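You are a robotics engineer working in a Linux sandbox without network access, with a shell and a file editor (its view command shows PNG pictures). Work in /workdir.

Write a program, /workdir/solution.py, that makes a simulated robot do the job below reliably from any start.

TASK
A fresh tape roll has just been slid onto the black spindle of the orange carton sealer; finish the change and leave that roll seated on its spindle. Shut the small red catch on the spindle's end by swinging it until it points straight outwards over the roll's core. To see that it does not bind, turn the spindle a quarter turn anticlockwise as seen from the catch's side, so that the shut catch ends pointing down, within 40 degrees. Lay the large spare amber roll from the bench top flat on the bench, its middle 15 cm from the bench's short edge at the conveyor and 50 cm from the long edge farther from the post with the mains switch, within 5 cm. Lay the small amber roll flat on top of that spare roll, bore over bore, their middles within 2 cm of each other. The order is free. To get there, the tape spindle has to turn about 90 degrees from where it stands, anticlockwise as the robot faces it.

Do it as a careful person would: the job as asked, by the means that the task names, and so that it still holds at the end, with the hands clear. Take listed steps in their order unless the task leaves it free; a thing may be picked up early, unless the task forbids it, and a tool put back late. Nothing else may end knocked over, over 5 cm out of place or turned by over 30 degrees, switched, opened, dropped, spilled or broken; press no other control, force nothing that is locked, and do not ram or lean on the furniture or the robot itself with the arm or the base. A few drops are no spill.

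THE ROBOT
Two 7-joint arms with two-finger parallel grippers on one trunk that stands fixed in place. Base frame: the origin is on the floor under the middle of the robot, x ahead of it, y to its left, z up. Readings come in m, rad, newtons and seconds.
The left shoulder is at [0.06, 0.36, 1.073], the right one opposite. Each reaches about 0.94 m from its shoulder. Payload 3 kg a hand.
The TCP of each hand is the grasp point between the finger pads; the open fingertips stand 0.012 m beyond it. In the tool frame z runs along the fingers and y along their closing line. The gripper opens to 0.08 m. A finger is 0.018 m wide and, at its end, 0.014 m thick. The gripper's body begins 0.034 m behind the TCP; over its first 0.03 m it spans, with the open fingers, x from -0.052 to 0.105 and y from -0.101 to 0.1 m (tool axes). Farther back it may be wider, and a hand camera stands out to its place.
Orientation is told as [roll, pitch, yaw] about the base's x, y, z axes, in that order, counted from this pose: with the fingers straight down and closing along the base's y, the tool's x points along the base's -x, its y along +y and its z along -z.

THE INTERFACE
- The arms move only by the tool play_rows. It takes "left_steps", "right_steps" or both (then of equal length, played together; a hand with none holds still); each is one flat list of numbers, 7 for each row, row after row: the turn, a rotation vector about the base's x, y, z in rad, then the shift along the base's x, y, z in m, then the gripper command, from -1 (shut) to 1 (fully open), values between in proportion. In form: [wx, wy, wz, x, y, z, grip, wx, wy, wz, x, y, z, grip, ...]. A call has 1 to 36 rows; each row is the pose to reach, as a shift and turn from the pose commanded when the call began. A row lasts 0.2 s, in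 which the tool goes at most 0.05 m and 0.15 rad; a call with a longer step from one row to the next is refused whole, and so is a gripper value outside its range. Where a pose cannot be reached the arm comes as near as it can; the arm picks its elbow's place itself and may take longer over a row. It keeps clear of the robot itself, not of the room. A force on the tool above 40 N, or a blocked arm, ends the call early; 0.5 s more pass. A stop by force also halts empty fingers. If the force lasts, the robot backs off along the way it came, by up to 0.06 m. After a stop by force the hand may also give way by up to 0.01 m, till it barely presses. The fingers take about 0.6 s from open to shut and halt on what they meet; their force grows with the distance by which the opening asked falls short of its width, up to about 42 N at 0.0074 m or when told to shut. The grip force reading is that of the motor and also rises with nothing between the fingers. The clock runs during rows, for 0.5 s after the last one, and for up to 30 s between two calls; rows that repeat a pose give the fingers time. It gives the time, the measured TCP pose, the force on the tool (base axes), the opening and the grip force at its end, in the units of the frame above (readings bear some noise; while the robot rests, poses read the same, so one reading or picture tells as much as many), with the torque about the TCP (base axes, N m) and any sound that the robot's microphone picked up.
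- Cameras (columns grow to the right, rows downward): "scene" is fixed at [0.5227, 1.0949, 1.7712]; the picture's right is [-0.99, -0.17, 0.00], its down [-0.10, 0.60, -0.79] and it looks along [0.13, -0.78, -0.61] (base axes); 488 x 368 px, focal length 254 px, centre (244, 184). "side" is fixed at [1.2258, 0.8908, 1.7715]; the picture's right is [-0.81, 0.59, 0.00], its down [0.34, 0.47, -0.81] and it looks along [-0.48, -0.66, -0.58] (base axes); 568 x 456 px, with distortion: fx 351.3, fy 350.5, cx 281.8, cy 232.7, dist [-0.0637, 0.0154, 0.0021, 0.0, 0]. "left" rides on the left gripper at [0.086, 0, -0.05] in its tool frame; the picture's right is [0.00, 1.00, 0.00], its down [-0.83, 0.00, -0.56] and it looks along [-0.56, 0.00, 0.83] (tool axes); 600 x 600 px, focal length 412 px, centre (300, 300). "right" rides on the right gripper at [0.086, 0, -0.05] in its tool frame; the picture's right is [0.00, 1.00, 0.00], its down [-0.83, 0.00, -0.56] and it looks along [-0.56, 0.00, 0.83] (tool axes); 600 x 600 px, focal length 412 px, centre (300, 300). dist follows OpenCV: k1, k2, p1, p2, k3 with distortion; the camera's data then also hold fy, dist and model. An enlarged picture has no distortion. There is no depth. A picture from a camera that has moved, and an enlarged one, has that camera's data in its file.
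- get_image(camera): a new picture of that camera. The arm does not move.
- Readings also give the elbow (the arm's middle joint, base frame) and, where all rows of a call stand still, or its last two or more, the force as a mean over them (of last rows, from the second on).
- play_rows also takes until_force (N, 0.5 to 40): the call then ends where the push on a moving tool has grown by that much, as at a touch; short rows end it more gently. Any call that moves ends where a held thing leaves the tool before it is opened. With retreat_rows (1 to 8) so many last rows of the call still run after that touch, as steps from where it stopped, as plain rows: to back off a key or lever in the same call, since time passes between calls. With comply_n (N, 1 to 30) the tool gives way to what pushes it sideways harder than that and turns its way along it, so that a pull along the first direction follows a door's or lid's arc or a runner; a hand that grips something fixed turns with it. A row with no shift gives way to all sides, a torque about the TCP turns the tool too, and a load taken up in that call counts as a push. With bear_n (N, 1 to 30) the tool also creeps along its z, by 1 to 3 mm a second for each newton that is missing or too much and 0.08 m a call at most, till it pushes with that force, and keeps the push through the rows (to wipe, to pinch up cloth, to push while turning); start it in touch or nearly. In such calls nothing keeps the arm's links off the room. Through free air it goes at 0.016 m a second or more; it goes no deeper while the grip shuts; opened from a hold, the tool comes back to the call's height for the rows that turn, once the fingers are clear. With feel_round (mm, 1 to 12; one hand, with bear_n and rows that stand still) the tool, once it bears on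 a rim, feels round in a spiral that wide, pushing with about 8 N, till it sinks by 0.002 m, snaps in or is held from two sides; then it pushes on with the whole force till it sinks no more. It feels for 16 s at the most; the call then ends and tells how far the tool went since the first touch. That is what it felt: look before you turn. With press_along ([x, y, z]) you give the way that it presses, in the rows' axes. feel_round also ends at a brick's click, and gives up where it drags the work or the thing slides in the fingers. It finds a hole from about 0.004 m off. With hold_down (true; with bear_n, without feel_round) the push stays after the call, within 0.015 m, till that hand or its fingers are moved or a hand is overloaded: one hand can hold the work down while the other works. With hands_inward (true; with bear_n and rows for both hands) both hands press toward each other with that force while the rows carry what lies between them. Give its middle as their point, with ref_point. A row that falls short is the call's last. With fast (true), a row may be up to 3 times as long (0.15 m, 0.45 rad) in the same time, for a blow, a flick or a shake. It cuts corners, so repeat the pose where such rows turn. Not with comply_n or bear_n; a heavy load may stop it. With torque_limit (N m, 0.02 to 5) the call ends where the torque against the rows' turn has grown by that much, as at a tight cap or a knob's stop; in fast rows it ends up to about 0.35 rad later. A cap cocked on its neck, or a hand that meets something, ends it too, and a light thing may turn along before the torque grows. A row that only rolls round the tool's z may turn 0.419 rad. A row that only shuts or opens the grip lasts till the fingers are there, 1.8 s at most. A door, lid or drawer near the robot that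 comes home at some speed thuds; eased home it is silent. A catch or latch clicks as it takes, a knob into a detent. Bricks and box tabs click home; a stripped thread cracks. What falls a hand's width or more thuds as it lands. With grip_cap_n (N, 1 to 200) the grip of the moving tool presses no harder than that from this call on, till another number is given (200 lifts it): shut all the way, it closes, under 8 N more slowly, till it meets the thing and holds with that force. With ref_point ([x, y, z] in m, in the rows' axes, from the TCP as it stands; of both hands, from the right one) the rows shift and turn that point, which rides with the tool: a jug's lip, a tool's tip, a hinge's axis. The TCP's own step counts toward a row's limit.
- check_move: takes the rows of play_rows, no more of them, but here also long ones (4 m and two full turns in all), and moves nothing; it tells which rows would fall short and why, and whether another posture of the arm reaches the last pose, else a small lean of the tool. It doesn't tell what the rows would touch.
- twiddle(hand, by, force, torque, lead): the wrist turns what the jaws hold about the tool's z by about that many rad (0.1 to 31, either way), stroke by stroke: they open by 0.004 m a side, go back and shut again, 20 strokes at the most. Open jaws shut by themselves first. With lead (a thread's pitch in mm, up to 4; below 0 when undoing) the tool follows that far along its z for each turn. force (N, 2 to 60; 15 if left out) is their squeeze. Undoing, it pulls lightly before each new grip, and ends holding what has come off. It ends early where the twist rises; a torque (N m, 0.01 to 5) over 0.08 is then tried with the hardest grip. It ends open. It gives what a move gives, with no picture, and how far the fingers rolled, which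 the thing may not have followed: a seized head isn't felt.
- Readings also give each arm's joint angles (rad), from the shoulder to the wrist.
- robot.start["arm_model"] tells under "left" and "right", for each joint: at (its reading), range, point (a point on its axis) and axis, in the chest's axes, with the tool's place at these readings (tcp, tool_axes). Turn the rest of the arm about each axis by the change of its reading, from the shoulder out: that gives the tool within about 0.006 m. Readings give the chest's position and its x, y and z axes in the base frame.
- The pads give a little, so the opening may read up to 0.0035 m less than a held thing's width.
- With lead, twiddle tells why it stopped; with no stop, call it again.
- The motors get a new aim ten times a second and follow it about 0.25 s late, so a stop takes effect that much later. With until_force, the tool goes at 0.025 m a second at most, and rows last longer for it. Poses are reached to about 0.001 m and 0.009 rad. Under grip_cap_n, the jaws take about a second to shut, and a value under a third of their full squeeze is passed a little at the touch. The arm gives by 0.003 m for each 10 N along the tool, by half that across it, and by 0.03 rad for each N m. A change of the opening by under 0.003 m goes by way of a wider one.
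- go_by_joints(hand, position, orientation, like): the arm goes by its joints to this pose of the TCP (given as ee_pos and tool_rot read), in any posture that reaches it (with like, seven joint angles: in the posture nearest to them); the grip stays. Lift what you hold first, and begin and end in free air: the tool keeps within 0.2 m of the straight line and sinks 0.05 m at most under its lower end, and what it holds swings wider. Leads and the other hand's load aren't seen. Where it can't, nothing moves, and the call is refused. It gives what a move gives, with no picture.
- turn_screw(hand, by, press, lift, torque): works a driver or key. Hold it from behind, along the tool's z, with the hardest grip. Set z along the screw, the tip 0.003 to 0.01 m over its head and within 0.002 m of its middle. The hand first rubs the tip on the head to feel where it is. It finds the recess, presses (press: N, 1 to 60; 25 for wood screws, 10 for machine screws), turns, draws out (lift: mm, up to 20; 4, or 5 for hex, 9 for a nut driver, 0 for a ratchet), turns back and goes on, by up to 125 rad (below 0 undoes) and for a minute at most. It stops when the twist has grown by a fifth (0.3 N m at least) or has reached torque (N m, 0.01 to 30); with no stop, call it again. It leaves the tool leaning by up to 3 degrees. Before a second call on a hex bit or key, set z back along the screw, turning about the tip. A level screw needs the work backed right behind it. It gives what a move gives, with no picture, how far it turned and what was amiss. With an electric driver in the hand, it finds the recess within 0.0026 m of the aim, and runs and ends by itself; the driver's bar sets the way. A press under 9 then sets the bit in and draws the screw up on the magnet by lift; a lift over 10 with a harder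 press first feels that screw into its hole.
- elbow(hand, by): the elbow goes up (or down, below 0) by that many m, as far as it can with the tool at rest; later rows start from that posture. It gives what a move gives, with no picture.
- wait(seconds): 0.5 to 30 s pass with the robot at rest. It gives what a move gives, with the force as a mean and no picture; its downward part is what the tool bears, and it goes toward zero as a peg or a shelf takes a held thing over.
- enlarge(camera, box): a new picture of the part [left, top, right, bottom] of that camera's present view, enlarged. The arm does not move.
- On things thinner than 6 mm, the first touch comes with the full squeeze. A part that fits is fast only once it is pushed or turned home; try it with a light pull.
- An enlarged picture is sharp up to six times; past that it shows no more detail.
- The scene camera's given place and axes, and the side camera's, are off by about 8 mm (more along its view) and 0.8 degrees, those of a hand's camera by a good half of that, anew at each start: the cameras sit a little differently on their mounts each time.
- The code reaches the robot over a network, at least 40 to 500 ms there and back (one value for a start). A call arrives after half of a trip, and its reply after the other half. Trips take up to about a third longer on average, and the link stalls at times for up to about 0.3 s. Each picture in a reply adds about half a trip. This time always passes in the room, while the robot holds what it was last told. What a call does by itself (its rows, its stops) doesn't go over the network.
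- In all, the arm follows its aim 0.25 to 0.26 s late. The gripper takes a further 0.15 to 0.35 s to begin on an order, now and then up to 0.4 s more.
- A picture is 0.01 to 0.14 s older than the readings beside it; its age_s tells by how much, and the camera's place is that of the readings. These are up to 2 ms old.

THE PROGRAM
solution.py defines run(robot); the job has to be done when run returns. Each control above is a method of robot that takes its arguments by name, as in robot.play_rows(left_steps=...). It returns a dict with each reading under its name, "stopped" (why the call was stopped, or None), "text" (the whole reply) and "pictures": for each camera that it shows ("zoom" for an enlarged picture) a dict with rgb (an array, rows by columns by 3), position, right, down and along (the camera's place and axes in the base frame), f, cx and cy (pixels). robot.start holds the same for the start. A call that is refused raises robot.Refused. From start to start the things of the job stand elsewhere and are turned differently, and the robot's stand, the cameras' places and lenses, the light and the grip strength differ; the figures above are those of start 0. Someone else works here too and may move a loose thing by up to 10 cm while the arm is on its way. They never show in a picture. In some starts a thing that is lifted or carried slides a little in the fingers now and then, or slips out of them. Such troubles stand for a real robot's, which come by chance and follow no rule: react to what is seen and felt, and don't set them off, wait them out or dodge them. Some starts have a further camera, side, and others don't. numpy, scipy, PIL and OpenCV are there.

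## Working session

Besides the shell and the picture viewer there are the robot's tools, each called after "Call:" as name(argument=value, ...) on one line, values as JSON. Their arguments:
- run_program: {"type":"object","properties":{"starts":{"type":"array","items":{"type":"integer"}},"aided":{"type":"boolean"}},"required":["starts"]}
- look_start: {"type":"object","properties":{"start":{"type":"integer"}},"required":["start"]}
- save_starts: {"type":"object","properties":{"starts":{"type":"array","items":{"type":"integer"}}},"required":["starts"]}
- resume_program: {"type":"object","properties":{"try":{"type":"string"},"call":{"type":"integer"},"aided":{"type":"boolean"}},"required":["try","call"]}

Start 0 reads:
time_s: 0.0
left_ee_pos: [0.4241, 0.2353, 1.4345]
left_tool_rot: [0.0, 0.0, 0.0]
left_ft_force: [0.2, 0.4, -0.1]
left_moment: [-0.03, 0.0, 0.0]
left_finger_gap: 0.08
left_finger_force: 0.1
left_joint angles: [0.099, -0.298, 0.162, 1.41, 0.052, 2.025, 0.278]
left_elbow: [0.0451, 0.3482, 1.4012]
right_ee_pos: [0.3764, -0.1636, 1.4345]
right_tool_rot: [0.0, 0.0, 0.0]
right_ft_force: [-0.4, 0.4, -0.9]
right_moment: [0.02, 0.01, 0.0]
right_finger_gap: 0.0799
right_finger_force: 0.0
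right_joint angles: [0.332, -0.335, 0.15, 1.445, 0.056, 2.028, 0.497]
right_elbow: [0.0318, -0.3597, 1.3989]
chest position: [-0.0001, -0.0, 1.0731]
chest axes: [[1.0, 0.0004, 0.0], [-0.0004, 1.0, 0.0], [0.0, 0.0, 1.0]]
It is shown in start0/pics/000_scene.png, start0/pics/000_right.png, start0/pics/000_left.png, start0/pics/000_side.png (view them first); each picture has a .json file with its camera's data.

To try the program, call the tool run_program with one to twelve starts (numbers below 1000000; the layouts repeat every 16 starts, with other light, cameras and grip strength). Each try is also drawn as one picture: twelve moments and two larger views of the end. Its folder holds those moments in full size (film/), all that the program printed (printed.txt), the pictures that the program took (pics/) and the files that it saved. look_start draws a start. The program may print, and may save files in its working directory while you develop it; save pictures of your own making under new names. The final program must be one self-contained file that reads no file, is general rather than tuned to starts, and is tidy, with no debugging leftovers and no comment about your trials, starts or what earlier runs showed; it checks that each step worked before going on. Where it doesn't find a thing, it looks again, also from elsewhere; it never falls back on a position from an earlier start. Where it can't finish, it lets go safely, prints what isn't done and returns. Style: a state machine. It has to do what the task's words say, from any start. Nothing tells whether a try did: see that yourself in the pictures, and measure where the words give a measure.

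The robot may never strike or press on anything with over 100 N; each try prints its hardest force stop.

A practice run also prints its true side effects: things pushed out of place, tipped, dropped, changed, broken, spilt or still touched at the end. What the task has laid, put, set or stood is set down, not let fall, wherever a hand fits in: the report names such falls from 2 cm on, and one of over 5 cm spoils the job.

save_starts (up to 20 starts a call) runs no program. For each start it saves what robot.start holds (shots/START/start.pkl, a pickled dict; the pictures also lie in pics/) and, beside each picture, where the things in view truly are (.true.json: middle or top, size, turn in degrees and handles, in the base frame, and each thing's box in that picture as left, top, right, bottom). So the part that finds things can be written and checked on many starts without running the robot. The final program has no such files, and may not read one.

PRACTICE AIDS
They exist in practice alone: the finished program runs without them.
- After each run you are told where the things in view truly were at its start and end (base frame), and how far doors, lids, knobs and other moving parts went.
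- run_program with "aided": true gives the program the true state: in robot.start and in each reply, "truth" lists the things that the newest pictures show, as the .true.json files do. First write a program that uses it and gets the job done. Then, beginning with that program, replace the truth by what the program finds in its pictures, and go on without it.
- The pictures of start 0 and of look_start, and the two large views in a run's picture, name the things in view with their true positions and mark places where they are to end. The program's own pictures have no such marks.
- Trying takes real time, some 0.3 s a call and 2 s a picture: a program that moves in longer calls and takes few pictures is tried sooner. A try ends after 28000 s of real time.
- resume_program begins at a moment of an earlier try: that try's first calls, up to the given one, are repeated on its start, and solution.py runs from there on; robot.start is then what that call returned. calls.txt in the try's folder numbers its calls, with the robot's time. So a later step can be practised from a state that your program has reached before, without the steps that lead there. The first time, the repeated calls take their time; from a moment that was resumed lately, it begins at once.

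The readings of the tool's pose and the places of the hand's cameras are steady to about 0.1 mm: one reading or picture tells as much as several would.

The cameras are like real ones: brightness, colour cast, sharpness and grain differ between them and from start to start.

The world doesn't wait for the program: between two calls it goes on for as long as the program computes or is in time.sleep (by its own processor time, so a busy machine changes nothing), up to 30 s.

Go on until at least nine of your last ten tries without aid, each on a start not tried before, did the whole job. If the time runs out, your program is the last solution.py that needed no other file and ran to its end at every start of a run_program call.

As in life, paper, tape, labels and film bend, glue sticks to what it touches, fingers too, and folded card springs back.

```bash
cd /workdir; ls -laR . | head -50; cat start0/pics/*.json; nproc; free -g; python3 -c "import cv2, scipy, numpy; print(cv2.__version__, scipy.__version__, numpy.__version__)"
```

```text
.:
total 16
drwxr-xr-x  4 agent agent 4096 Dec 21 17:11 .
drwxr-xr-x 22 root  root  4096 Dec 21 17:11 ..
drwxr-xr-x  2 agent agent 4096 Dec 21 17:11 pics
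drwxr-xr-x  3 agent agent 4096 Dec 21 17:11 start0

./pics:
total 8
drwxr-xr-x 2 agent agent 4096 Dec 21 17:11 .
drwxr-xr-x 4 agent agent 4096 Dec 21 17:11 ..

./start0:
total 12
drwxr-xr-x 3 agent agent 4096 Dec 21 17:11 .
drwxr-xr-x 4 agent agent 4096 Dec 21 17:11 ..
drwxr-xr-x 2 agent agent 4096 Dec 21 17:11 pics

./start0/pics:
total 1556
drwxr-xr-x 2 agent agent   4096 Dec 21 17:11 .
drwxr-xr-x 3 agent agent   4096 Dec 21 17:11 ..
-rw-r--r-- 1 agent agent    195 Jan  1  1970 000_left.json
-rw-r--r-- 1 agent agent 415122 Jan  1  1970 000_left.png
-rw-r--r-- 1 agent agent    196 Jan  1  1970 000_right.json
-rw-r--r-- 1 agent agent 478538 Jan  1  1970 000_right.png
-rw-r--r-- 1 agent agent    198 Jan  1  1970 000_scene.json
-rw-r--r-- 1 agent agent 276855 Jan  1  1970 000_scene.png
-rw-r--r-- 1 agent agent    271 Jan  1  1970 000_side.json
-rw-r--r-- 1 agent agent 392693 Jan  1  1970 000_side.png
{"position": [0.3377, 0.237, 1.4855], "right": [0.0007, 1.0, -0.0026], "down": [0.8267, 0.0009, 0.5626], "along": [0.5626, -0.0026, -0.8267], "f": 411.8, "cx": 300.0, "cy": 300.0, "age_s": 0.036}{"position": [0.2911, -0.1636, 1.4847], "right": [0.0006, 1.0, -0.0027], "down": [0.8268, 0.001, 0.5626], "along": [0.5626, -0.0025, -0.8268], "f": 411.8, "cx": 300.0, "cy": 300.0, "age_s": 0.036}{"position": [0.5227, 1.0949, 1.7712], "right": [-0.9862, -0.1657, 0.0], "down": [-0.1014, 0.6033, -0.791], "along": [0.1311, -0.7801, -0.6118], "f": 254.3, "cx": 244.0, "cy": 184.0, "age_s": 0.096}{"position": [1.2258, 0.8908, 1.7715], "right": [-0.8064, 0.5913, 0.0], "down": [0.345, 0.4704, -0.8122], "along": [-0.4803, -0.655, -0.5834], "f": 351.3, "cx": 281.8, "cy": 232.7, "fy": 350.5, "dist": [-0.0637, 0.0154, 0.0021, 0.0, 0], "model": "radial", "age_s": 0.062}2
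               total        used        free      shared  buff/cache   available
Mem:               3           0           3           0           0           3
Swap:              0           0           0
4.12.0 1.16.1 2.3.5
```

View /workdir/start0/pics/000_scene.png

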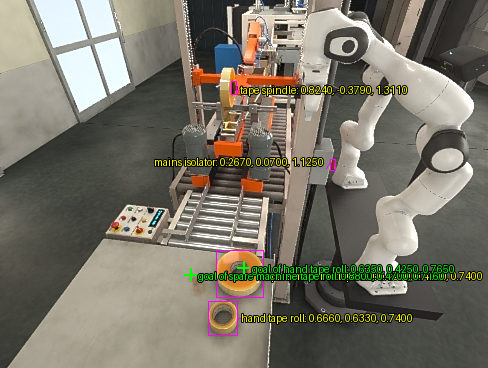

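View /workdir/start0/pics/000_side.png

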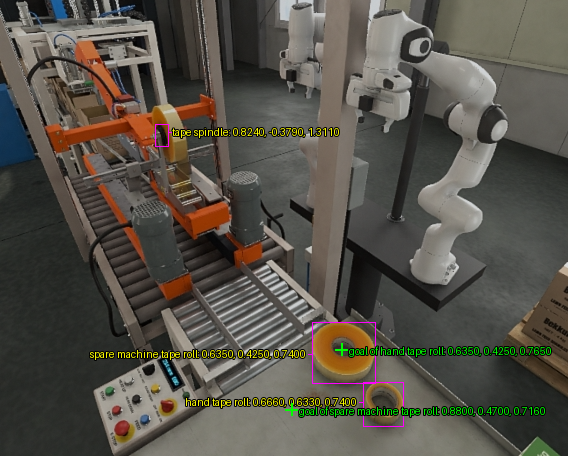

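View /workdir/start0/pics/000_left.png

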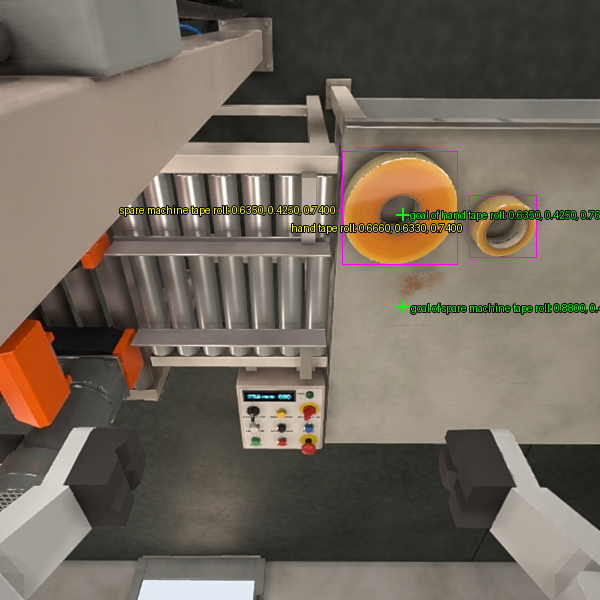

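View /workdir/start0/pics/000_right.png

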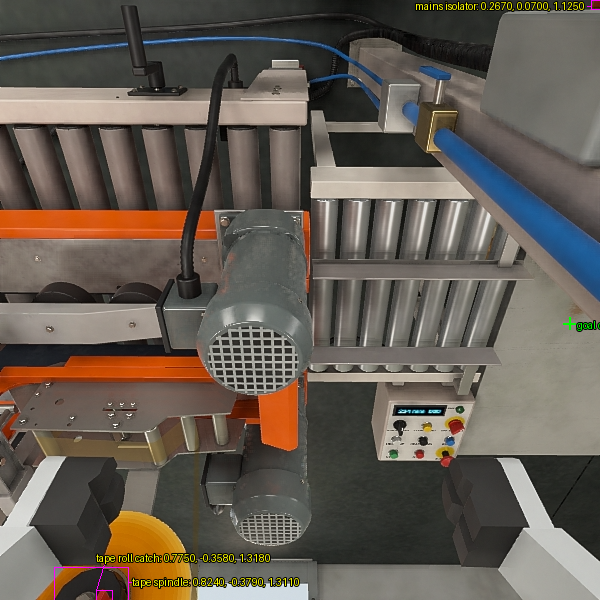

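Call:
save_starts(starts=[0,1,2,3,4,5,6,7,8,9,10,11,12,13,14,15])

```text
shots/0: start.pkl, pics/000_scene.true.json, pics/000_right.true.json, pics/000_left.true.json, pics/000_side.true.json
shots/1: start.pkl, pics/000_scene.true.json, pics/000_right.true.json, pics/000_left.true.json, pics/000_side.true.json
shots/2: start.pkl, pics/000_scene.true.json, pics/000_right.true.json, pics/000_left.true.json, pics/000_side.true.json
shots/3: start.pkl, pics/000_scene.true.json, pics/000_right.true.json, pics/000_left.true.json, pics/000_side.true.json
shots/4: start.pkl, pics/000_scene.true.json, pics/000_right.true.json, pics/000_left.true.json, pics/000_side.true.json
shots/5: start.pkl, pics/000_scene.true.json, pics/000_right.true.json, pics/000_left.true.json, pics/000_side.true.json
shots/6: start.pkl, pics/000_scene.true.json, pics/000_right.true.json, pics/000_left.true.json, pics/000_side.true.json
shots/7: start.pkl, pics/000_scene.true.json, pics/000_right.true.json, pics/000_left.true.json, pics/000_side.true.json
shots/8: start.pkl, pics/000_scene.true.json, pics/000_right.true.json, pics/000_left.true.json, pics/000_side.true.json
shots/9: start.pkl, pics/000_scene.true.json, pics/000_right.true.json, pics/000_left.true.json, pics/000_side.true.json
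shots/10: start.pkl, pics/000_scene.true.json, pics/000_right.true.json, pics/000_left.true.json, pics/000_side.true.json
shots/11: start.pkl, pics/000_scene.true.json, pics/000_right.true.json, pics/000_left.true.json, pics/000_side.true.json
shots/12: start.pkl, pics/000_scene.true.json, pics/000_right.true.json, pics/000_left.true.json, pics/000_side.true.json
shots/13: start.pkl, pics/000_scene.true.json, pics/000_right.true.json, pics/000_left.true.json, pics/000_side.true.json
shots/14: start.pkl, pics/000_scene.true.json, pics/000_right.true.json, pics/000_left.true.json, pics/000_side.true.json
shots/15: start.pkl, pics/000_scene.true.json, pics/000_right.true.json, pics/000_left.true.json, pics/000_side.true.json
```

```bash
cd /workdir; ls shots/0 shots/0/pics; cat shots/0/pics/*.true.json; python3 -c "
import pickle
s=pickle.load(open('shots/0/start.pkl','rb'))
for k,v in s.items():
    if k!='pictures': print(k, ':', v)
for k,v in s['pictures'].items(): print(k, {a:b for a,b in v.items() if a!='rgb'})
"
```

```text
shots/0:
pics
start.pkl

shots/0/pics:
000_left.json
000_left.png
000_left.true.json
000_right.json
000_right.png
000_right.true.json
000_scene.json
000_scene.png
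000_scene.true.json
000_side.json
000_side.png
000_side.true.json
{"time_s": 0.0, "things": [{"name": "tape roll catch", "centre": [0.775, -0.358, 1.318], "handles": [[0.769, -0.358, 1.317]], "moves": "turns", "axis": [1.0, 0.0, 0.0], "pivot": [0.785, -0.357, 1.311], "now": 100.0, "shut_open": [0.0, 120.0]}, {"name": "tape spindle", "centre": [0.824, -0.379, 1.311], "moves": "turns", "axis": [-1.0, 0.0, 0.0], "pivot": [0.847, -0.379, 1.311], "now": 0.0, "shut_open": [0.0, 360.0]}, {"name": "spare machine tape roll", "centre": [0.635, 0.425, 0.74], "size": [0.21, 0.21, 0.048], "yaw": -23.0, "tilt": 0, "foot_top_z": [0.716, 0.764], "box": [342, 151, 457, 264]}, {"name": "hand tape roll", "centre": [0.666, 0.633, 0.74], "size": [0.11, 0.11, 0.048], "yaw": -2.0, "tilt": 0, "foot_top_z": [0.716, 0.764], "box": [469, 195, 536, 257]}, {"name": "mains isolator", "centre": [0.267, 0.07, 1.125], "handles": [[0.259, 0.07, 1.125]], "moves": "turns", "axis": [1.0, 0.0, 0.0], "pivot": [0.279, 0.07, 1.125], "now": 45.0, "shut_open": [-45.0, 45.0]}]}{"time_s": 0.0, "things": [{"name": "tape roll catch", "centre": [0.775, -0.358, 1.318], "handles": [[0.769, -0.358, 1.317]], "moves": "turns", "axis": [1.0, 0.0, 0.0], "pivot": [0.785, -0.357, 1.311], "now": 100.0, "shut_open": [0.0, 120.0], "box": [96, 590, 112, 600]}, {"name": "tape spindle", "centre": [0.824, -0.379, 1.311], "moves": "turns", "axis": [-1.0, 0.0, 0.0], "pivot": [0.847, -0.379, 1.311], "now": 0.0, "shut_open": [0.0, 360.0], "box": [54, 567, 128, 600]}, {"name": "spare machine tape roll", "centre": [0.635, 0.425, 0.74], "size": [0.21, 0.21, 0.048], "yaw": -23.0, "tilt": 0, "foot_top_z": [0.716, 0.764]}, {"name": "hand tape roll", "centre": [0.666, 0.633, 0.74], "size": [0.11, 0.11, 0.048], "yaw": -2.0, "tilt": 0, "foot_top_z":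 [0.716, 0.764]}, {"name": "mains isolator", "centre": [0.267, 0.07, 1.125], "handles": [[0.259, 0.07, 1.125]], "moves": "turns", "axis": [1.0, 0.0, 0.0], "pivot": [0.279, 0.07, 1.125], "now": 45.0, "shut_open": [-45.0, 45.0], "box": [591, 0, 600, 9]}]}{"time_s": 0.0, "things": [{"name": "tape roll catch", "centre": [0.775, -0.358, 1.318], "handles": [[0.769, -0.358, 1.317]], "moves": "turns", "axis": [1.0, 0.0, 0.0], "pivot": [0.785, -0.357, 1.311], "now": 100.0, "shut_open": [0.0, 120.0]}, {"name": "tape spindle", "centre": [0.824, -0.379, 1.311], "moves": "turns", "axis": [-1.0, 0.0, 0.0], "pivot": [0.847, -0.379, 1.311], "now": 0.0, "shut_open": [0.0, 360.0], "box": [231, 81, 236, 94]}, {"name": "spare machine tape roll", "centre": [0.635, 0.425, 0.74], "size": [0.21, 0.21, 0.048], "yaw": -23.0, "tilt": 0, "foot_top_z": [0.716, 0.764], "box": [216, 250, 263, 297]}, {"name": "hand tape roll", "centre": [0.666, 0.633, 0.74], "size": [0.11, 0.11, 0.048], "yaw": -2.0, "tilt": 0, "foot_top_z": [0.716, 0.764], "box": [208, 301, 237, 335]}, {"name": "mains isolator", "centre": [0.267, 0.07, 1.125], "handles": [[0.259, 0.07, 1.125]], "moves": "turns", "axis": [1.0, 0.0, 0.0], "pivot": [0.279, 0.07, 1.125], "now": 45.0, "shut_open": [-45.0, 45.0], "box": [330, 159, 335, 170]}]}{"time_s": 0.0, "things": [{"name": "tape roll catch", "centre": [0.775, -0.358, 1.318], "handles": [[0.769, -0.358, 1.317]], "moves": "turns", "axis": [1.0, 0.0, 0.0], "pivot": [0.785, -0.357, 1.311], "now": 100.0, "shut_open": [0.0, 120.0]}, {"name": "tape spindle", "centre": [0.824, -0.379, 1.311], "moves": "turns", "axis": [-1.0, 0.0, 0.0], "pivot": [0.847, -0.379, 1.311], "now": 0.0, "shut_open": [0.0, 360.0], "box": [155, 124, 168, 146]}, {"name": "spare machine tape roll", "centre": [0.635, 0.425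, 0.74], "size": [0.21, 0.21, 0.048], "yaw": -23.0, "tilt": 0, "foot_top_z": [0.716, 0.764], "box": [312, 322, 375, 383]}, {"name": "hand tape roll", "centre": [0.666, 0.633, 0.74], "size": [0.11, 0.11, 0.048], "yaw": -2.0, "tilt": 0, "foot_top_z": [0.716, 0.764], "box": [363, 382, 403, 426]}, {"name": "mains isolator", "centre": [0.267, 0.07, 1.125], "handles": [[0.259, 0.07, 1.125]], "moves": "turns", "axis": [1.0, 0.0, 0.0], "pivot": [0.279, 0.07, 1.125], "now": 45.0, "shut_open": [-45.0, 45.0]}]}stopped : None
text : time_s: 0.0
left_ee_pos: [0.4241, 0.2353, 1.4345]
left_tool_rot: [0.0, 0.0, 0.0]
left_ft_force: [0.2, 0.4, -0.1]
left_moment: [-0.03, 0.0, 0.0]
left_finger_gap: 0.08
left_finger_force: 0.1
left_joint angles: [0.099, -0.298, 0.162, 1.41, 0.052, 2.025, 0.278]
left_elbow: [0.0451, 0.3482, 1.4012]
right_ee_pos: [0.3764, -0.1636, 1.4345]
right_tool_rot: [0.0, 0.0, 0.0]
right_ft_force: [-0.4, 0.4, -0.9]
right_moment: [0.02, 0.01, 0.0]
right_finger_gap: 0.0799
right_finger_force: 0.0
right_joint angles: [0.332, -0.335, 0.15, 1.445, 0.056, 2.028, 0.497]
right_elbow: [0.0318, -0.3597, 1.3989]
chest position: [-0.0001, -0.0, 1.0731]
chest axes: [[1.0, 0.0004, 0.0], [-0.0004, 1.0, 0.0], [0.0, 0.0, 1.0]]
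time_s : 0.0
left_ee_pos : [0.4241, 0.2353, 1.4345]
left_tool_rot : [0.0, 0.0, 0.0]
left_ft_force : [0.2, 0.4, -0.1]
left_moment : [-0.03, 0.0, 0.0]
left_finger_gap : 0.08
left_finger_force : 0.1
left_joint angles : [0.099, -0.298, 0.162, 1.41, 0.052, 2.025, 0.278]
left_elbow : [0.0451, 0.3482, 1.4012]
right_ee_pos : [0.3764, -0.1636, 1.4345]
right_tool_rot : [0.0, 0.0, 0.0]
right_ft_force : [-0.4, 0.4, -0.9]
right_moment : [0.02, 0.01, 0.0]
right_finger_gap : 0.0799
right_finger_force : 0.0
right_joint angles : [0.332, -0.335, 0.15, 1.445, 0.056, 2.028, 0.497]
right_elbow : [0.0318, -0.3597, 1.3989]
chest position : [-0.0001, -0.0, 1.0731]
chest axes : [[1.0, 0.0004, 0.0], [-0.0004, 1.0, 0.0], [0.0, 0.0, 1.0]]
arm_model : {'left': {'at': [0.09948, -0.2981, 0.16214, 1.41058, 0.05288, 2.02493, 0.27803], 'range': [[-2.86234, 2.86234], [-1.72788, 1.72788], [-2.86234, 2.86234], [0.10472, 3.03687], [-2.86234, 2.86234], [-0.57596, 3.12414], [-3.64774, 2.07694]], 'point': [[0.06, 0.36, 0.0], [0.06, 0.36, 0.0], [-0.0324, 0.3692, 0.3021], [0.0438, 0.3482, 0.326], [0.3397, 0.2593, 0.5685], [0.3397, 0.2593, 0.5685], [0.4243, 0.2352, 0.4615]], 'axis': [[0.0, 0.0, -1.0], [0.0993, 0.9951, 0.0], [0.2923, -0.0292, -0.9559], [0.2516, 0.9667, 0.0474], [-0.8642, 0.2464, -0.4387], [0.2742, 0.9617, 0.0], [0.0, 0.0, 1.0]], 'slides': [False, False, False, False, False, False, False], 'tcp': [0.4243, 0.2352, 0.3615], 'tool_axes': [[-1.0, -0.0003, 0.0], [-0.0003, 1.0, 0.0], [0.0, 0.0, -1.0]]}, 'right': {'at': [0.33144, -0.3358, 0.15045, 1.44601, 0.05498, 2.02737, 0.49742], 'range': [[-2.86234, 2.86234], [-1.72788, 1.72788], [-2.86234, 2.86234], [0.10472, 3.03687], [-2.86234, 2.86234], [-0.57596, 3.12414], [-3.64774, 2.07694]], 'point': [[0.06, -0.36, 0.0], [0.06, -0.36, 0.0], [-0.0385, -0.3939,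 0.2983], [0.0303, -0.3571, 0.3252], [0.299, -0.2059, 0.5685], [0.299, -0.2059, 0.5685], [0.3764, -0.1639, 0.4615]], 'axis': [[0.0, 0.0, 1.0], [-0.3255, 0.9456, 0.0], [-0.3117, -0.1073, 0.9441], [-0.4555, 0.8888, -0.0494], [0.7886, 0.4287, 0.4409], [-0.4776, 0.8786, 0.0], [0.0001, 0.0, -1.0]], 'slides': [False, False, False, False, False, False, False], 'tcp': [0.3764, -0.1639, 0.3615], 'tool_axes': [[-1.0, -0.0004, -0.0001], [-0.0004, 1.0, 0.0], [0.0001, 0.0, -1.0]]}}
scene {'position': array([0.5227, 1.0949, 1.7712]), 'right': array([-0.9862, -0.1657,  0.    ]), 'down': array([-0.1014,  0.6033, -0.791 ]), 'along': array([ 0.1311, -0.7801, -0.6118]), 'f': 254.3, 'cx': 244.0, 'cy': 184.0, 'age_s': 0.096}
right {'position': array([ 0.2911, -0.1636,  1.4847]), 'right': array([ 6.0e-04,  1.0e+00, -2.7e-03]), 'down': array([0.8268, 0.001 , 0.5626]), 'along': array([ 0.5626, -0.0025, -0.8268]), 'f': 411.8, 'cx': 300.0, 'cy': 300.0, 'age_s': 0.036}
left {'position': array([0.3377, 0.237 , 1.4855]), 'right': array([ 7.0e-04,  1.0e+00, -2.6e-03]), 'down': array([0.8267, 0.0009, 0.5626]), 'along': array([ 0.5626, -0.0026, -0.8267]), 'f': 411.8, 'cx': 300.0, 'cy': 300.0, 'age_s': 0.036}
side {'position': array([1.2258, 0.8908, 1.7715]), 'right': array([-0.8064,  0.5913,  0.    ]), 'down': array([ 0.345 ,  0.4704, -0.8122]), 'along': array([-0.4803, -0.655 , -0.5834]), 'f': 351.3, 'cx': 281.8, 'cy': 232.7, 'fy': 350.5, 'dist': array([-0.0637,  0.0154,  0.0021,  0.    ,  0.    ]), 'model': 'radial', 'age_s': 0.062}
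```

```bash
cd /workdir; python3 -c "
import pickle, json, glob
for i in range(16):
    s=pickle.load(open(f'shots/{i}/start.pkl','rb'))
    th={}
    for f in glob.glob(f'shots/{i}/pics/*.true.json'):
        for t in json.load(open(f))['things']: th[t['name']]=t
    print(i, list(s['pictures']), 'L',s['left_ee_pos'], s['left_tool_rot'],'R',s['right_ee_pos'], s['right_tool_rot'], s['chest position'], s['chest axes'])
    for n,t in th.items():
        print('    ',n,{k:v for k,v in t.items() if k not in('name','box','moves','shut_open')})
"
python3 -c "
from PIL import Image
for cam in ['scene','left','right']:
    ims=[Image.open(f'/workdir/shots/{i}/pics/000_{cam}.png') for i in range(16)]
    w,h=(488,368) if cam=='scene' else (450,450)
    M=Image.new('RGB',(w*4,h*4))
    for i,im in enumerate(ims): M.paste(im.resize((w,h)),((i%4)*w,(i//4)*h))
    M.save(f'/workdir/pics/m_{cam}.png')
"
```

```text
0 ['scene', 'right', 'left', 'side'] L [0.4241, 0.2353, 1.4345] [0.0, 0.0, 0.0] R [0.3764, -0.1636, 1.4345] [0.0, 0.0, 0.0] [-0.0001, -0.0, 1.0731] [[1.0, 0.0004, 0.0], [-0.0004, 1.0, 0.0], [0.0, 0.0, 1.0]]
     tape roll catch {'centre': [0.775, -0.358, 1.318], 'handles': [[0.769, -0.358, 1.317]], 'axis': [1.0, 0.0, 0.0], 'pivot': [0.785, -0.357, 1.311], 'now': 100.0}
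     tape spindle {'centre': [0.824, -0.379, 1.311], 'axis': [-1.0, 0.0, 0.0], 'pivot': [0.847, -0.379, 1.311], 'now': 0.0}
     spare machine tape roll {'centre': [0.635, 0.425, 0.74], 'size': [0.21, 0.21, 0.048], 'yaw': -23.0, 'tilt': 0, 'foot_top_z': [0.716, 0.764]}
     hand tape roll {'centre': [0.666, 0.633, 0.74], 'size': [0.11, 0.11, 0.048], 'yaw': -2.0, 'tilt': 0, 'foot_top_z': [0.716, 0.764]}
     mains isolator {'centre': [0.267, 0.07, 1.125], 'handles': [[0.259, 0.07, 1.125]], 'axis': [1.0, 0.0, 0.0], 'pivot': [0.279, 0.07, 1.125], 'now': 45.0}
1 ['scene', 'right', 'left', 'side'] L [0.2995, 0.1523, 1.4632] [0.0, 0.0, 0.0] R [0.3019, -0.5502, 1.4345] [0.0, 0.0, 0.0] [-0.0, 0.0, 1.0729] [[1.0, 0.0, 0.0], [0.0, 1.0, 0.0], [0.0, 0.0, 1.0]]
     tape roll catch {'centre': [0.825, -0.359, 1.318], 'handles': [[0.819, -0.358, 1.317]], 'axis': [1.0, 0.0, 0.0], 'pivot': [0.835, -0.357, 1.311], 'now': 100.0}
     tape spindle {'centre': [0.874, -0.379, 1.311], 'axis': [-1.0, 0.0, 0.0], 'pivot': [0.897, -0.379, 1.311], 'now': 0.0}
     spare machine tape roll {'centre': [0.66, 0.408, 0.74], 'size': [0.21, 0.21, 0.048], 'yaw': 98.0, 'tilt': 0, 'foot_top_z': [0.716, 0.764]}
     hand tape roll {'centre': [0.694, 0.685, 0.74], 'size': [0.11, 0.11, 0.048], 'yaw': -37.0, 'tilt': 0, 'foot_top_z': [0.716, 0.764]}
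     mains isolator {'centre': [0.317, 0.07, 1.125], 'handles': [[0.309, 0.07, 1.125]], 'axis': [1.0, 0.0, 0.0], 'pivot': [0.329, 0.07, 1.125], 'now': 45.0}
2 ['scene', 'right', 'left', 'side'] L [0.5304, 0.1789, 1.4345] [0.0, 0.0, 0.0] R [0.3196, -0.1032, 1.4732] [0.0, 0.0, 0.0] [0.0, 0.0001, 1.073] [[1.0, 0.0, 0.0], [0.0, 1.0, 0.0], [0.0, 0.0, 1.0]]
     tape roll catch {'centre': [0.775, -0.409, 1.318], 'handles': [[0.769, -0.408, 1.317]], 'axis': [1.0, 0.0, 0.0], 'pivot': [0.785, -0.407, 1.311], 'now': 100.0}
     tape spindle {'centre': [0.824, -0.429, 1.311], 'axis': [-1.0, 0.0, 0.0], 'pivot': [0.847, -0.429, 1.311], 'now': 0.0}
     spare machine tape roll {'centre': [0.683, 0.355, 0.74], 'size': [0.21, 0.21, 0.048], 'yaw': -82.0, 'tilt': 0, 'foot_top_z': [0.716, 0.764]}
     hand tape roll {'centre': [0.594, 0.567, 0.74], 'size': [0.11, 0.11, 0.048], 'yaw': -164.0, 'tilt': 0, 'foot_top_z': [0.716, 0.764]}
     mains isolator {'centre': [0.267, 0.02, 1.125], 'handles': [[0.259, 0.02, 1.125]], 'axis': [1.0, 0.0, 0.0], 'pivot': [0.279, 0.02, 1.125], 'now': 45.0}
3 ['scene', 'right', 'left', 'side'] L [0.3098, 0.1297, 1.4345] [0.0, -0.001, 0.0] R [0.2944, -0.5599, 1.4344] [0.0, 0.0, 0.0] [-0.0002, -0.0, 1.073] [[1.0, 0.0004, 0.0], [-0.0004, 1.0, 0.0], [0.0, 0.0, 1.0]]
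     tape roll catch {'centre': [0.775, -0.408, 1.318], 'handles': [[0.769, -0.408, 1.317]], 'axis': [1.0, 0.0, 0.0], 'pivot': [0.785, -0.407, 1.311], 'now': 100.0}
     tape spindle {'centre': [0.824, -0.429, 1.311], 'axis': [-1.0, 0.0, 0.0], 'pivot': [0.847, -0.429, 1.311], 'now': 0.0}
     spare machine tape roll {'centre': [0.644, 0.413, 0.74], 'size': [0.21, 0.21, 0.048], 'yaw': 107.0, 'tilt': 0, 'foot_top_z': [0.716, 0.764]}
     hand tape roll {'centre': [0.691, 0.655, 0.74], 'size': [0.11, 0.11, 0.048], 'yaw': 26.0, 'tilt': 0, 'foot_top_z': [0.716, 0.764]}
     mains isolator {'centre': [0.267, 0.02, 1.125], 'handles': [[0.259, 0.02, 1.125]], 'axis': [1.0, 0.0, 0.0], 'pivot': [0.279, 0.02, 1.125], 'now': 45.0}
4 ['scene', 'right', 'left', 'side'] L [0.4245, 0.2345, 1.4345] [0.0, 0.0, 0.0] R [0.302, -0.5501, 1.4544] [0.0, 0.0, 0.0] [-0.0002, -0.0001, 1.0729] [[1.0, 0.0, 0.0], [0.0, 1.0, 0.0], [0.0, 0.0, 1.0]]
     tape roll catch {'centre': [0.825, -0.359, 1.318], 'handles': [[0.819, -0.358, 1.317]], 'axis': [1.0, 0.0, 0.0], 'pivot': [0.835, -0.357, 1.311], 'now': 100.0}
     tape spindle {'centre': [0.874, -0.379, 1.311], 'axis': [-1.0, 0.0, 0.0], 'pivot': [0.897, -0.379, 1.311], 'now': 0.0}
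     spare machine tape roll {'centre': [0.733, 0.422, 0.74], 'size': [0.21, 0.21, 0.048], 'yaw': 54.0, 'tilt': 0, 'foot_top_z': [0.716, 0.764]}
     hand tape roll {'centre': [0.654, 0.664, 0.74], 'size': [0.11, 0.11, 0.048], 'yaw': 69.0, 'tilt': 0, 'foot_top_z': [0.716, 0.764]}
5 ['scene', 'right', 'left', 'side'] L [0.4271, 0.2301, 1.4343] [0.0, 0.0, 0.0] R [0.315, -0.1165, 1.4346] [0.0, 0.0, 0.0] [0.0001, 0.0, 1.0729] [[1.0, 0.0, 0.0], [0.0, 1.0, 0.0], [0.0, 0.0, 1.0]]
     tape roll catch {'centre': [0.775, -0.409, 1.318], 'handles': [[0.769, -0.408, 1.317]], 'axis': [1.0, 0.0, 0.0], 'pivot': [0.785, -0.407, 1.311], 'now': 100.0}
     tape spindle {'centre': [0.824, -0.429, 1.311], 'axis': [-1.0, 0.0, 0.0], 'pivot': [0.847, -0.429, 1.311], 'now': 0.0}
     spare machine tape roll {'centre': [0.751, 0.445, 0.74], 'size': [0.21, 0.21, 0.048], 'yaw': 180.0, 'tilt': 0, 'foot_top_z': [0.716, 0.764]}
     hand tape roll {'centre': [0.628, 0.674, 0.74], 'size': [0.11, 0.11, 0.048], 'yaw': 52.0, 'tilt': 0, 'foot_top_z': [0.716, 0.764]}
     mains isolator {'centre': [0.267, 0.02, 1.125], 'handles': [[0.259, 0.02, 1.125]], 'axis': [1.0, 0.0, 0.0], 'pivot': [0.279, 0.02, 1.125], 'now': 45.0}
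6 ['scene', 'right', 'left', 'side'] L [0.417, 0.2481, 1.4345] [0.0, 0.0, 0.0] R [0.3877, -0.1355, 1.4344] [0.0, 0.0, 0.0] [-0.0001, 0.0001, 1.073] [[1.0, 0.0, 0.0], [0.0, 1.0, 0.0], [0.0, 0.0, 1.0]]
     tape roll catch {'centre': [0.825, -0.409, 1.318], 'handles': [[0.819, -0.408, 1.317]], 'axis': [1.0, 0.0, 0.0], 'pivot': [0.835, -0.407, 1.311], 'now': 100.0}
     tape spindle {'centre': [0.874, -0.429, 1.311], 'axis': [-1.0, 0.0, 0.0], 'pivot': [0.897, -0.429, 1.311], 'now': 0.0}
     spare machine tape roll {'centre': [0.694, 0.502, 0.74], 'size': [0.21, 0.21, 0.048], 'yaw': -50.0, 'tilt': 0, 'foot_top_z': [0.716, 0.764]}
     hand tape roll {'centre': [0.708, 0.752, 0.74], 'size': [0.11, 0.11, 0.048], 'yaw': -177.0, 'tilt': 0, 'foot_top_z': [0.716, 0.764]}
     mains isolator {'centre': [0.317, 0.02, 1.125], 'handles': [[0.309, 0.02, 1.125]], 'axis': [1.0, 0.0, 0.0], 'pivot': [0.329, 0.02, 1.125], 'now': 45.0}
7 ['scene', 'right', 'left', 'side'] L [0.3111, 0.1268, 1.4344] [0.0, 0.0, 0.0] R [0.3189, -0.1049, 1.4346] [0.0, 0.0, 0.0] [0.0002, 0.0001, 1.073] [[1.0, 0.0, 0.0], [0.0, 1.0, 0.0], [0.0, 0.0, 1.0]]
     tape roll catch {'centre': [0.775, -0.409, 1.318], 'handles': [[0.769, -0.408, 1.317]], 'axis': [1.0, 0.0, 0.0], 'pivot': [0.785, -0.407, 1.311], 'now': 100.0}
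     tape spindle {'centre': [0.824, -0.429, 1.311], 'axis': [-1.0, 0.0, 0.0], 'pivot': [0.847, -0.429, 1.311], 'now': 0.0}
     spare machine tape roll {'centre': [0.681, 0.453, 0.74], 'size': [0.21, 0.21, 0.048], 'yaw': -80.0, 'tilt': 0, 'foot_top_z': [0.716, 0.764]}
     hand tape roll {'centre': [0.665, 0.735, 0.74], 'size': [0.11, 0.11, 0.048], 'yaw': 168.0, 'tilt': 0, 'foot_top_z': [0.716, 0.764]}
     mains isolator {'centre': [0.267, 0.02, 1.125], 'handles': [[0.259, 0.02, 1.125]], 'axis': [1.0, 0.0, 0.0], 'pivot': [0.279, 0.02, 1.125], 'now': 45.0}
8 ['scene', 'right', 'left', 'side'] L [0.31, 0.1289, 1.4841] [0.0, 0.0, 0.0] R [0.4731, -0.1086, 1.4347] [0.0, 0.0, 0.0] [-0.0, -0.0, 1.073] [[1.0, 0.0, 0.0], [0.0, 1.0, 0.0], [0.0, 0.0, 1.0]]
     tape roll catch {'centre': [0.775, -0.409, 1.318], 'handles': [[0.769, -0.408, 1.317]], 'axis': [1.0, 0.0, 0.0], 'pivot': [0.785, -0.407, 1.311], 'now': 100.0}
     tape spindle {'centre': [0.824, -0.429, 1.311], 'axis': [-1.0, 0.0, 0.0], 'pivot': [0.847, -0.429, 1.311], 'now': 0.0}
     spare machine tape roll {'centre': [0.66, 0.484, 0.74], 'size': [0.21, 0.21, 0.048], 'yaw': -35.0, 'tilt': 0, 'foot_top_z': [0.716, 0.764]}
     hand tape roll {'centre': [0.613, 0.731, 0.74], 'size': [0.11, 0.11, 0.048], 'yaw': -135.0, 'tilt': 0, 'foot_top_z': [0.716, 0.764]}
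     mains isolator {'centre': [0.267, 0.02, 1.125], 'handles': [[0.259, 0.02, 1.125]], 'axis': [1.0, 0.0, 0.0], 'pivot': [0.279, 0.02, 1.125], 'now': 45.0}
9 ['scene', 'right', 'left', 'side'] L [0.4502, 0.1813, 1.4607] [0.0, 0.0, 0.0] R [0.3176, -0.1093, 1.4543] [0.0, 0.0, 0.0] [-0.0, 0.0002, 1.073] [[1.0, 0.0, 0.0], [0.0, 1.0, 0.0], [0.0, 0.0, 1.0]]
     tape roll catch {'centre': [0.775, -0.409, 1.318], 'handles': [[0.769, -0.408, 1.317]], 'axis': [1.0, 0.0, 0.0], 'pivot': [0.785, -0.407, 1.311], 'now': 100.0}
     tape spindle {'centre': [0.824, -0.429, 1.311], 'axis': [-1.0, 0.0, 0.0], 'pivot': [0.847, -0.429, 1.311], 'now': 0.0}
     spare machine tape roll {'centre': [0.658, 0.377, 0.74], 'size': [0.21, 0.21, 0.048], 'yaw': 90.0, 'tilt': 0, 'foot_top_z': [0.716, 0.764]}
     hand tape roll {'centre': [0.589, 0.58, 0.74], 'size': [0.11, 0.11, 0.048], 'yaw': 95.0, 'tilt': 0, 'foot_top_z': [0.716, 0.764]}
     mains isolator {'centre': [0.267, 0.02, 1.125], 'handles': [[0.259, 0.02, 1.125]], 'axis': [1.0, 0.0, 0.0], 'pivot': [0.279, 0.02, 1.125], 'now': 45.0}
10 ['scene', 'right', 'left', 'side'] L [0.3402, 0.2297, 1.4697] [0.0, 0.0, 0.0] R [0.316, -0.114, 1.4637] [0.0, 0.0, 0.0] [0.0, 0.0, 1.073] [[1.0, 0.0, 0.0], [0.0, 1.0, 0.0], [0.0, 0.0, 1.0]]
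     tape roll catch {'centre': [0.775, -0.359, 1.318], 'handles': [[0.769, -0.358, 1.317]], 'axis': [1.0, 0.0, 0.0], 'pivot': [0.785, -0.357, 1.311], 'now': 100.0}
     tape spindle {'centre': [0.824, -0.379, 1.311], 'axis': [-1.0, 0.0, 0.0], 'pivot': [0.847, -0.379, 1.311], 'now': 0.0}
     spare machine tape roll {'centre': [0.722, 0.446, 0.74], 'size': [0.21, 0.21, 0.048], 'yaw': -129.0, 'tilt': 0, 'foot_top_z': [0.716, 0.764]}
     hand tape roll {'centre': [0.76, 0.713, 0.74], 'size': [0.11, 0.11, 0.048], 'yaw': 96.0, 'tilt': 0, 'foot_top_z': [0.716, 0.764]}
     mains isolator {'centre': [0.267, 0.07, 1.125], 'handles': [[0.259, 0.07, 1.125]], 'axis': [1.0, 0.0, 0.0], 'pivot': [0.279, 0.07, 1.125], 'now': 45.0}
11 ['scene', 'right', 'left', 'side'] L [0.4395, 0.2057, 1.4343] [0.0, 0.0, 0.0] R [0.2988, -0.5544, 1.4345] [0.0, 0.0, 0.0] [-0.0001, -0.0001, 1.0729] [[1.0, 0.0, 0.0], [0.0, 1.0, 0.0], [0.0, 0.0, 1.0]]
     tape roll catch {'centre': [0.775, -0.409, 1.318], 'handles': [[0.769, -0.408, 1.317]], 'axis': [1.0, 0.0, 0.0], 'pivot': [0.785, -0.407, 1.311], 'now': 100.0}
     tape spindle {'centre': [0.824, -0.429, 1.311], 'axis': [-1.0, 0.0, 0.0], 'pivot': [0.847, -0.429, 1.311], 'now': 0.0}
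     spare machine tape roll {'centre': [0.712, 0.459, 0.74], 'size': [0.21, 0.21, 0.048], 'yaw': -160.0, 'tilt': 0, 'foot_top_z': [0.716, 0.764]}
     hand tape roll {'centre': [0.611, 0.708, 0.74], 'size': [0.11, 0.11, 0.048], 'yaw': 164.0, 'tilt': 0, 'foot_top_z': [0.716, 0.764]}
12 ['scene', 'right', 'left', 'side'] L [0.3673, 0.1832, 1.4346] [0.0, 0.0, 0.0] R [0.3036, -0.1441, 1.4901] [0.0, 0.0, 0.0] [-0.0, -0.0001, 1.0731] [[1.0, 0.0, 0.0], [0.0, 1.0, 0.0], [0.0, 0.0, 1.0]]
     tape roll catch {'centre': [0.775, -0.409, 1.318], 'handles': [[0.769, -0.408, 1.317]], 'axis': [1.0, 0.0, 0.0], 'pivot': [0.785, -0.407, 1.311], 'now': 100.0}
     tape spindle {'centre': [0.824, -0.429, 1.311], 'axis': [-1.0, 0.0, 0.0], 'pivot': [0.847, -0.429, 1.311], 'now': 0.0}
     spare machine tape roll {'centre': [0.633, 0.437, 0.74], 'size': [0.21, 0.21, 0.048], 'yaw': -61.0, 'tilt': 0, 'foot_top_z': [0.716, 0.764]}
     hand tape roll {'centre': [0.614, 0.685, 0.74], 'size': [0.11, 0.11, 0.048], 'yaw': -92.0, 'tilt': 0, 'foot_top_z': [0.716, 0.764]}
     mains isolator {'centre': [0.267, 0.02, 1.125], 'handles': [[0.259, 0.02, 1.125]], 'axis': [1.0, 0.0, 0.0], 'pivot': [0.279, 0.02, 1.125], 'now': 45.0}
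13 ['scene', 'right', 'left', 'side'] L [0.3092, 0.1311, 1.4345] [0.0, 0.0, 0.002] R [0.3138, -0.1202, 1.4658] [0.0, 0.0, 0.0] [0.0001, 0.0002, 1.0729] [[1.0, 0.0004, 0.0], [-0.0004, 1.0, 0.0], [0.0, 0.0, 1.0]]
     tape roll catch {'centre': [0.775, -0.408, 1.318], 'handles': [[0.769, -0.408, 1.317]], 'axis': [1.0, 0.0, 0.0], 'pivot': [0.785, -0.407, 1.311], 'now': 100.0}
     tape spindle {'centre': [0.824, -0.429, 1.311], 'axis': [-1.0, 0.0, 0.0], 'pivot': [0.847, -0.429, 1.311], 'now': 0.0}
     spare machine tape roll {'centre': [0.721, 0.423, 0.74], 'size': [0.21, 0.21, 0.048], 'yaw': -3.0, 'tilt': 0, 'foot_top_z': [0.716, 0.764]}
     hand tape roll {'centre': [0.758, 0.695, 0.74], 'size': [0.11, 0.11, 0.048], 'yaw': -173.0, 'tilt': 0, 'foot_top_z': [0.716, 0.764]}
     mains isolator {'centre': [0.267, 0.02, 1.125], 'handles': [[0.259, 0.02, 1.125]], 'axis': [1.0, 0.0, 0.0], 'pivot': [0.279, 0.02, 1.125], 'now': 45.0}
14 ['scene', 'right', 'left', 'side'] L [0.4199, 0.2431, 1.4344] [0.0, 0.0, 0.0] R [0.2939, -0.5603, 1.4345] [0.0, 0.0, 0.0] [-0.0, 0.0, 1.073] [[1.0, 0.0, 0.0], [0.0, 1.0, 0.0], [0.0, 0.0, 1.0]]
     tape roll catch {'centre': [0.775, -0.409, 1.318], 'handles': [[0.769, -0.408, 1.317]], 'axis': [1.0, 0.0, 0.0], 'pivot': [0.785, -0.407, 1.311], 'now': 100.0}
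     tape spindle {'centre': [0.824, -0.429, 1.311], 'axis': [-1.0, 0.0, 0.0], 'pivot': [0.847, -0.429, 1.311], 'now': 0.0}
     spare machine tape roll {'centre': [0.595, 0.398, 0.74], 'size': [0.21, 0.21, 0.048], 'yaw': -35.0, 'tilt': 0, 'foot_top_z': [0.716, 0.764]}
     hand tape roll {'centre': [0.576, 0.666, 0.74], 'size': [0.11, 0.11, 0.048], 'yaw': 92.0, 'tilt': 0, 'foot_top_z': [0.716, 0.764]}
15 ['scene', 'right', 'left', 'side'] L [0.4386, 0.2078, 1.4345] [-0.001, 0.0, 0.0] R [0.3176, -0.1103, 1.463] [0.0, 0.0, 0.0] [0.0001, 0.0002, 1.0731] [[1.0, 0.0, 0.0], [0.0, 1.0, 0.0], [0.0, 0.0, 1.0]]
     tape roll catch {'centre': [0.775, -0.409, 1.318], 'handles': [[0.769, -0.408, 1.317]], 'axis': [1.0, 0.0, 0.0], 'pivot': [0.785, -0.407, 1.311], 'now': 100.0}
     tape spindle {'centre': [0.824, -0.429, 1.311], 'axis': [-1.0, 0.0, 0.0], 'pivot': [0.847, -0.429, 1.311], 'now': 0.0}
     spare machine tape roll {'centre': [0.612, 0.368, 0.74], 'size': [0.21, 0.21, 0.048], 'yaw': -104.0, 'tilt': 0, 'foot_top_z': [0.716, 0.764]}
     hand tape roll {'centre': [0.539, 0.618, 0.74], 'size': [0.11, 0.11, 0.048], 'yaw': 70.0, 'tilt': 0, 'foot_top_z': [0.716, 0.764]}
     mains isolator {'centre': [0.267, 0.02, 1.125], 'handles': [[0.259, 0.02, 1.125]], 'axis': [1.0, 0.0, 0.0], 'pivot': [0.279, 0.02, 1.125], 'now': 45.0}
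```

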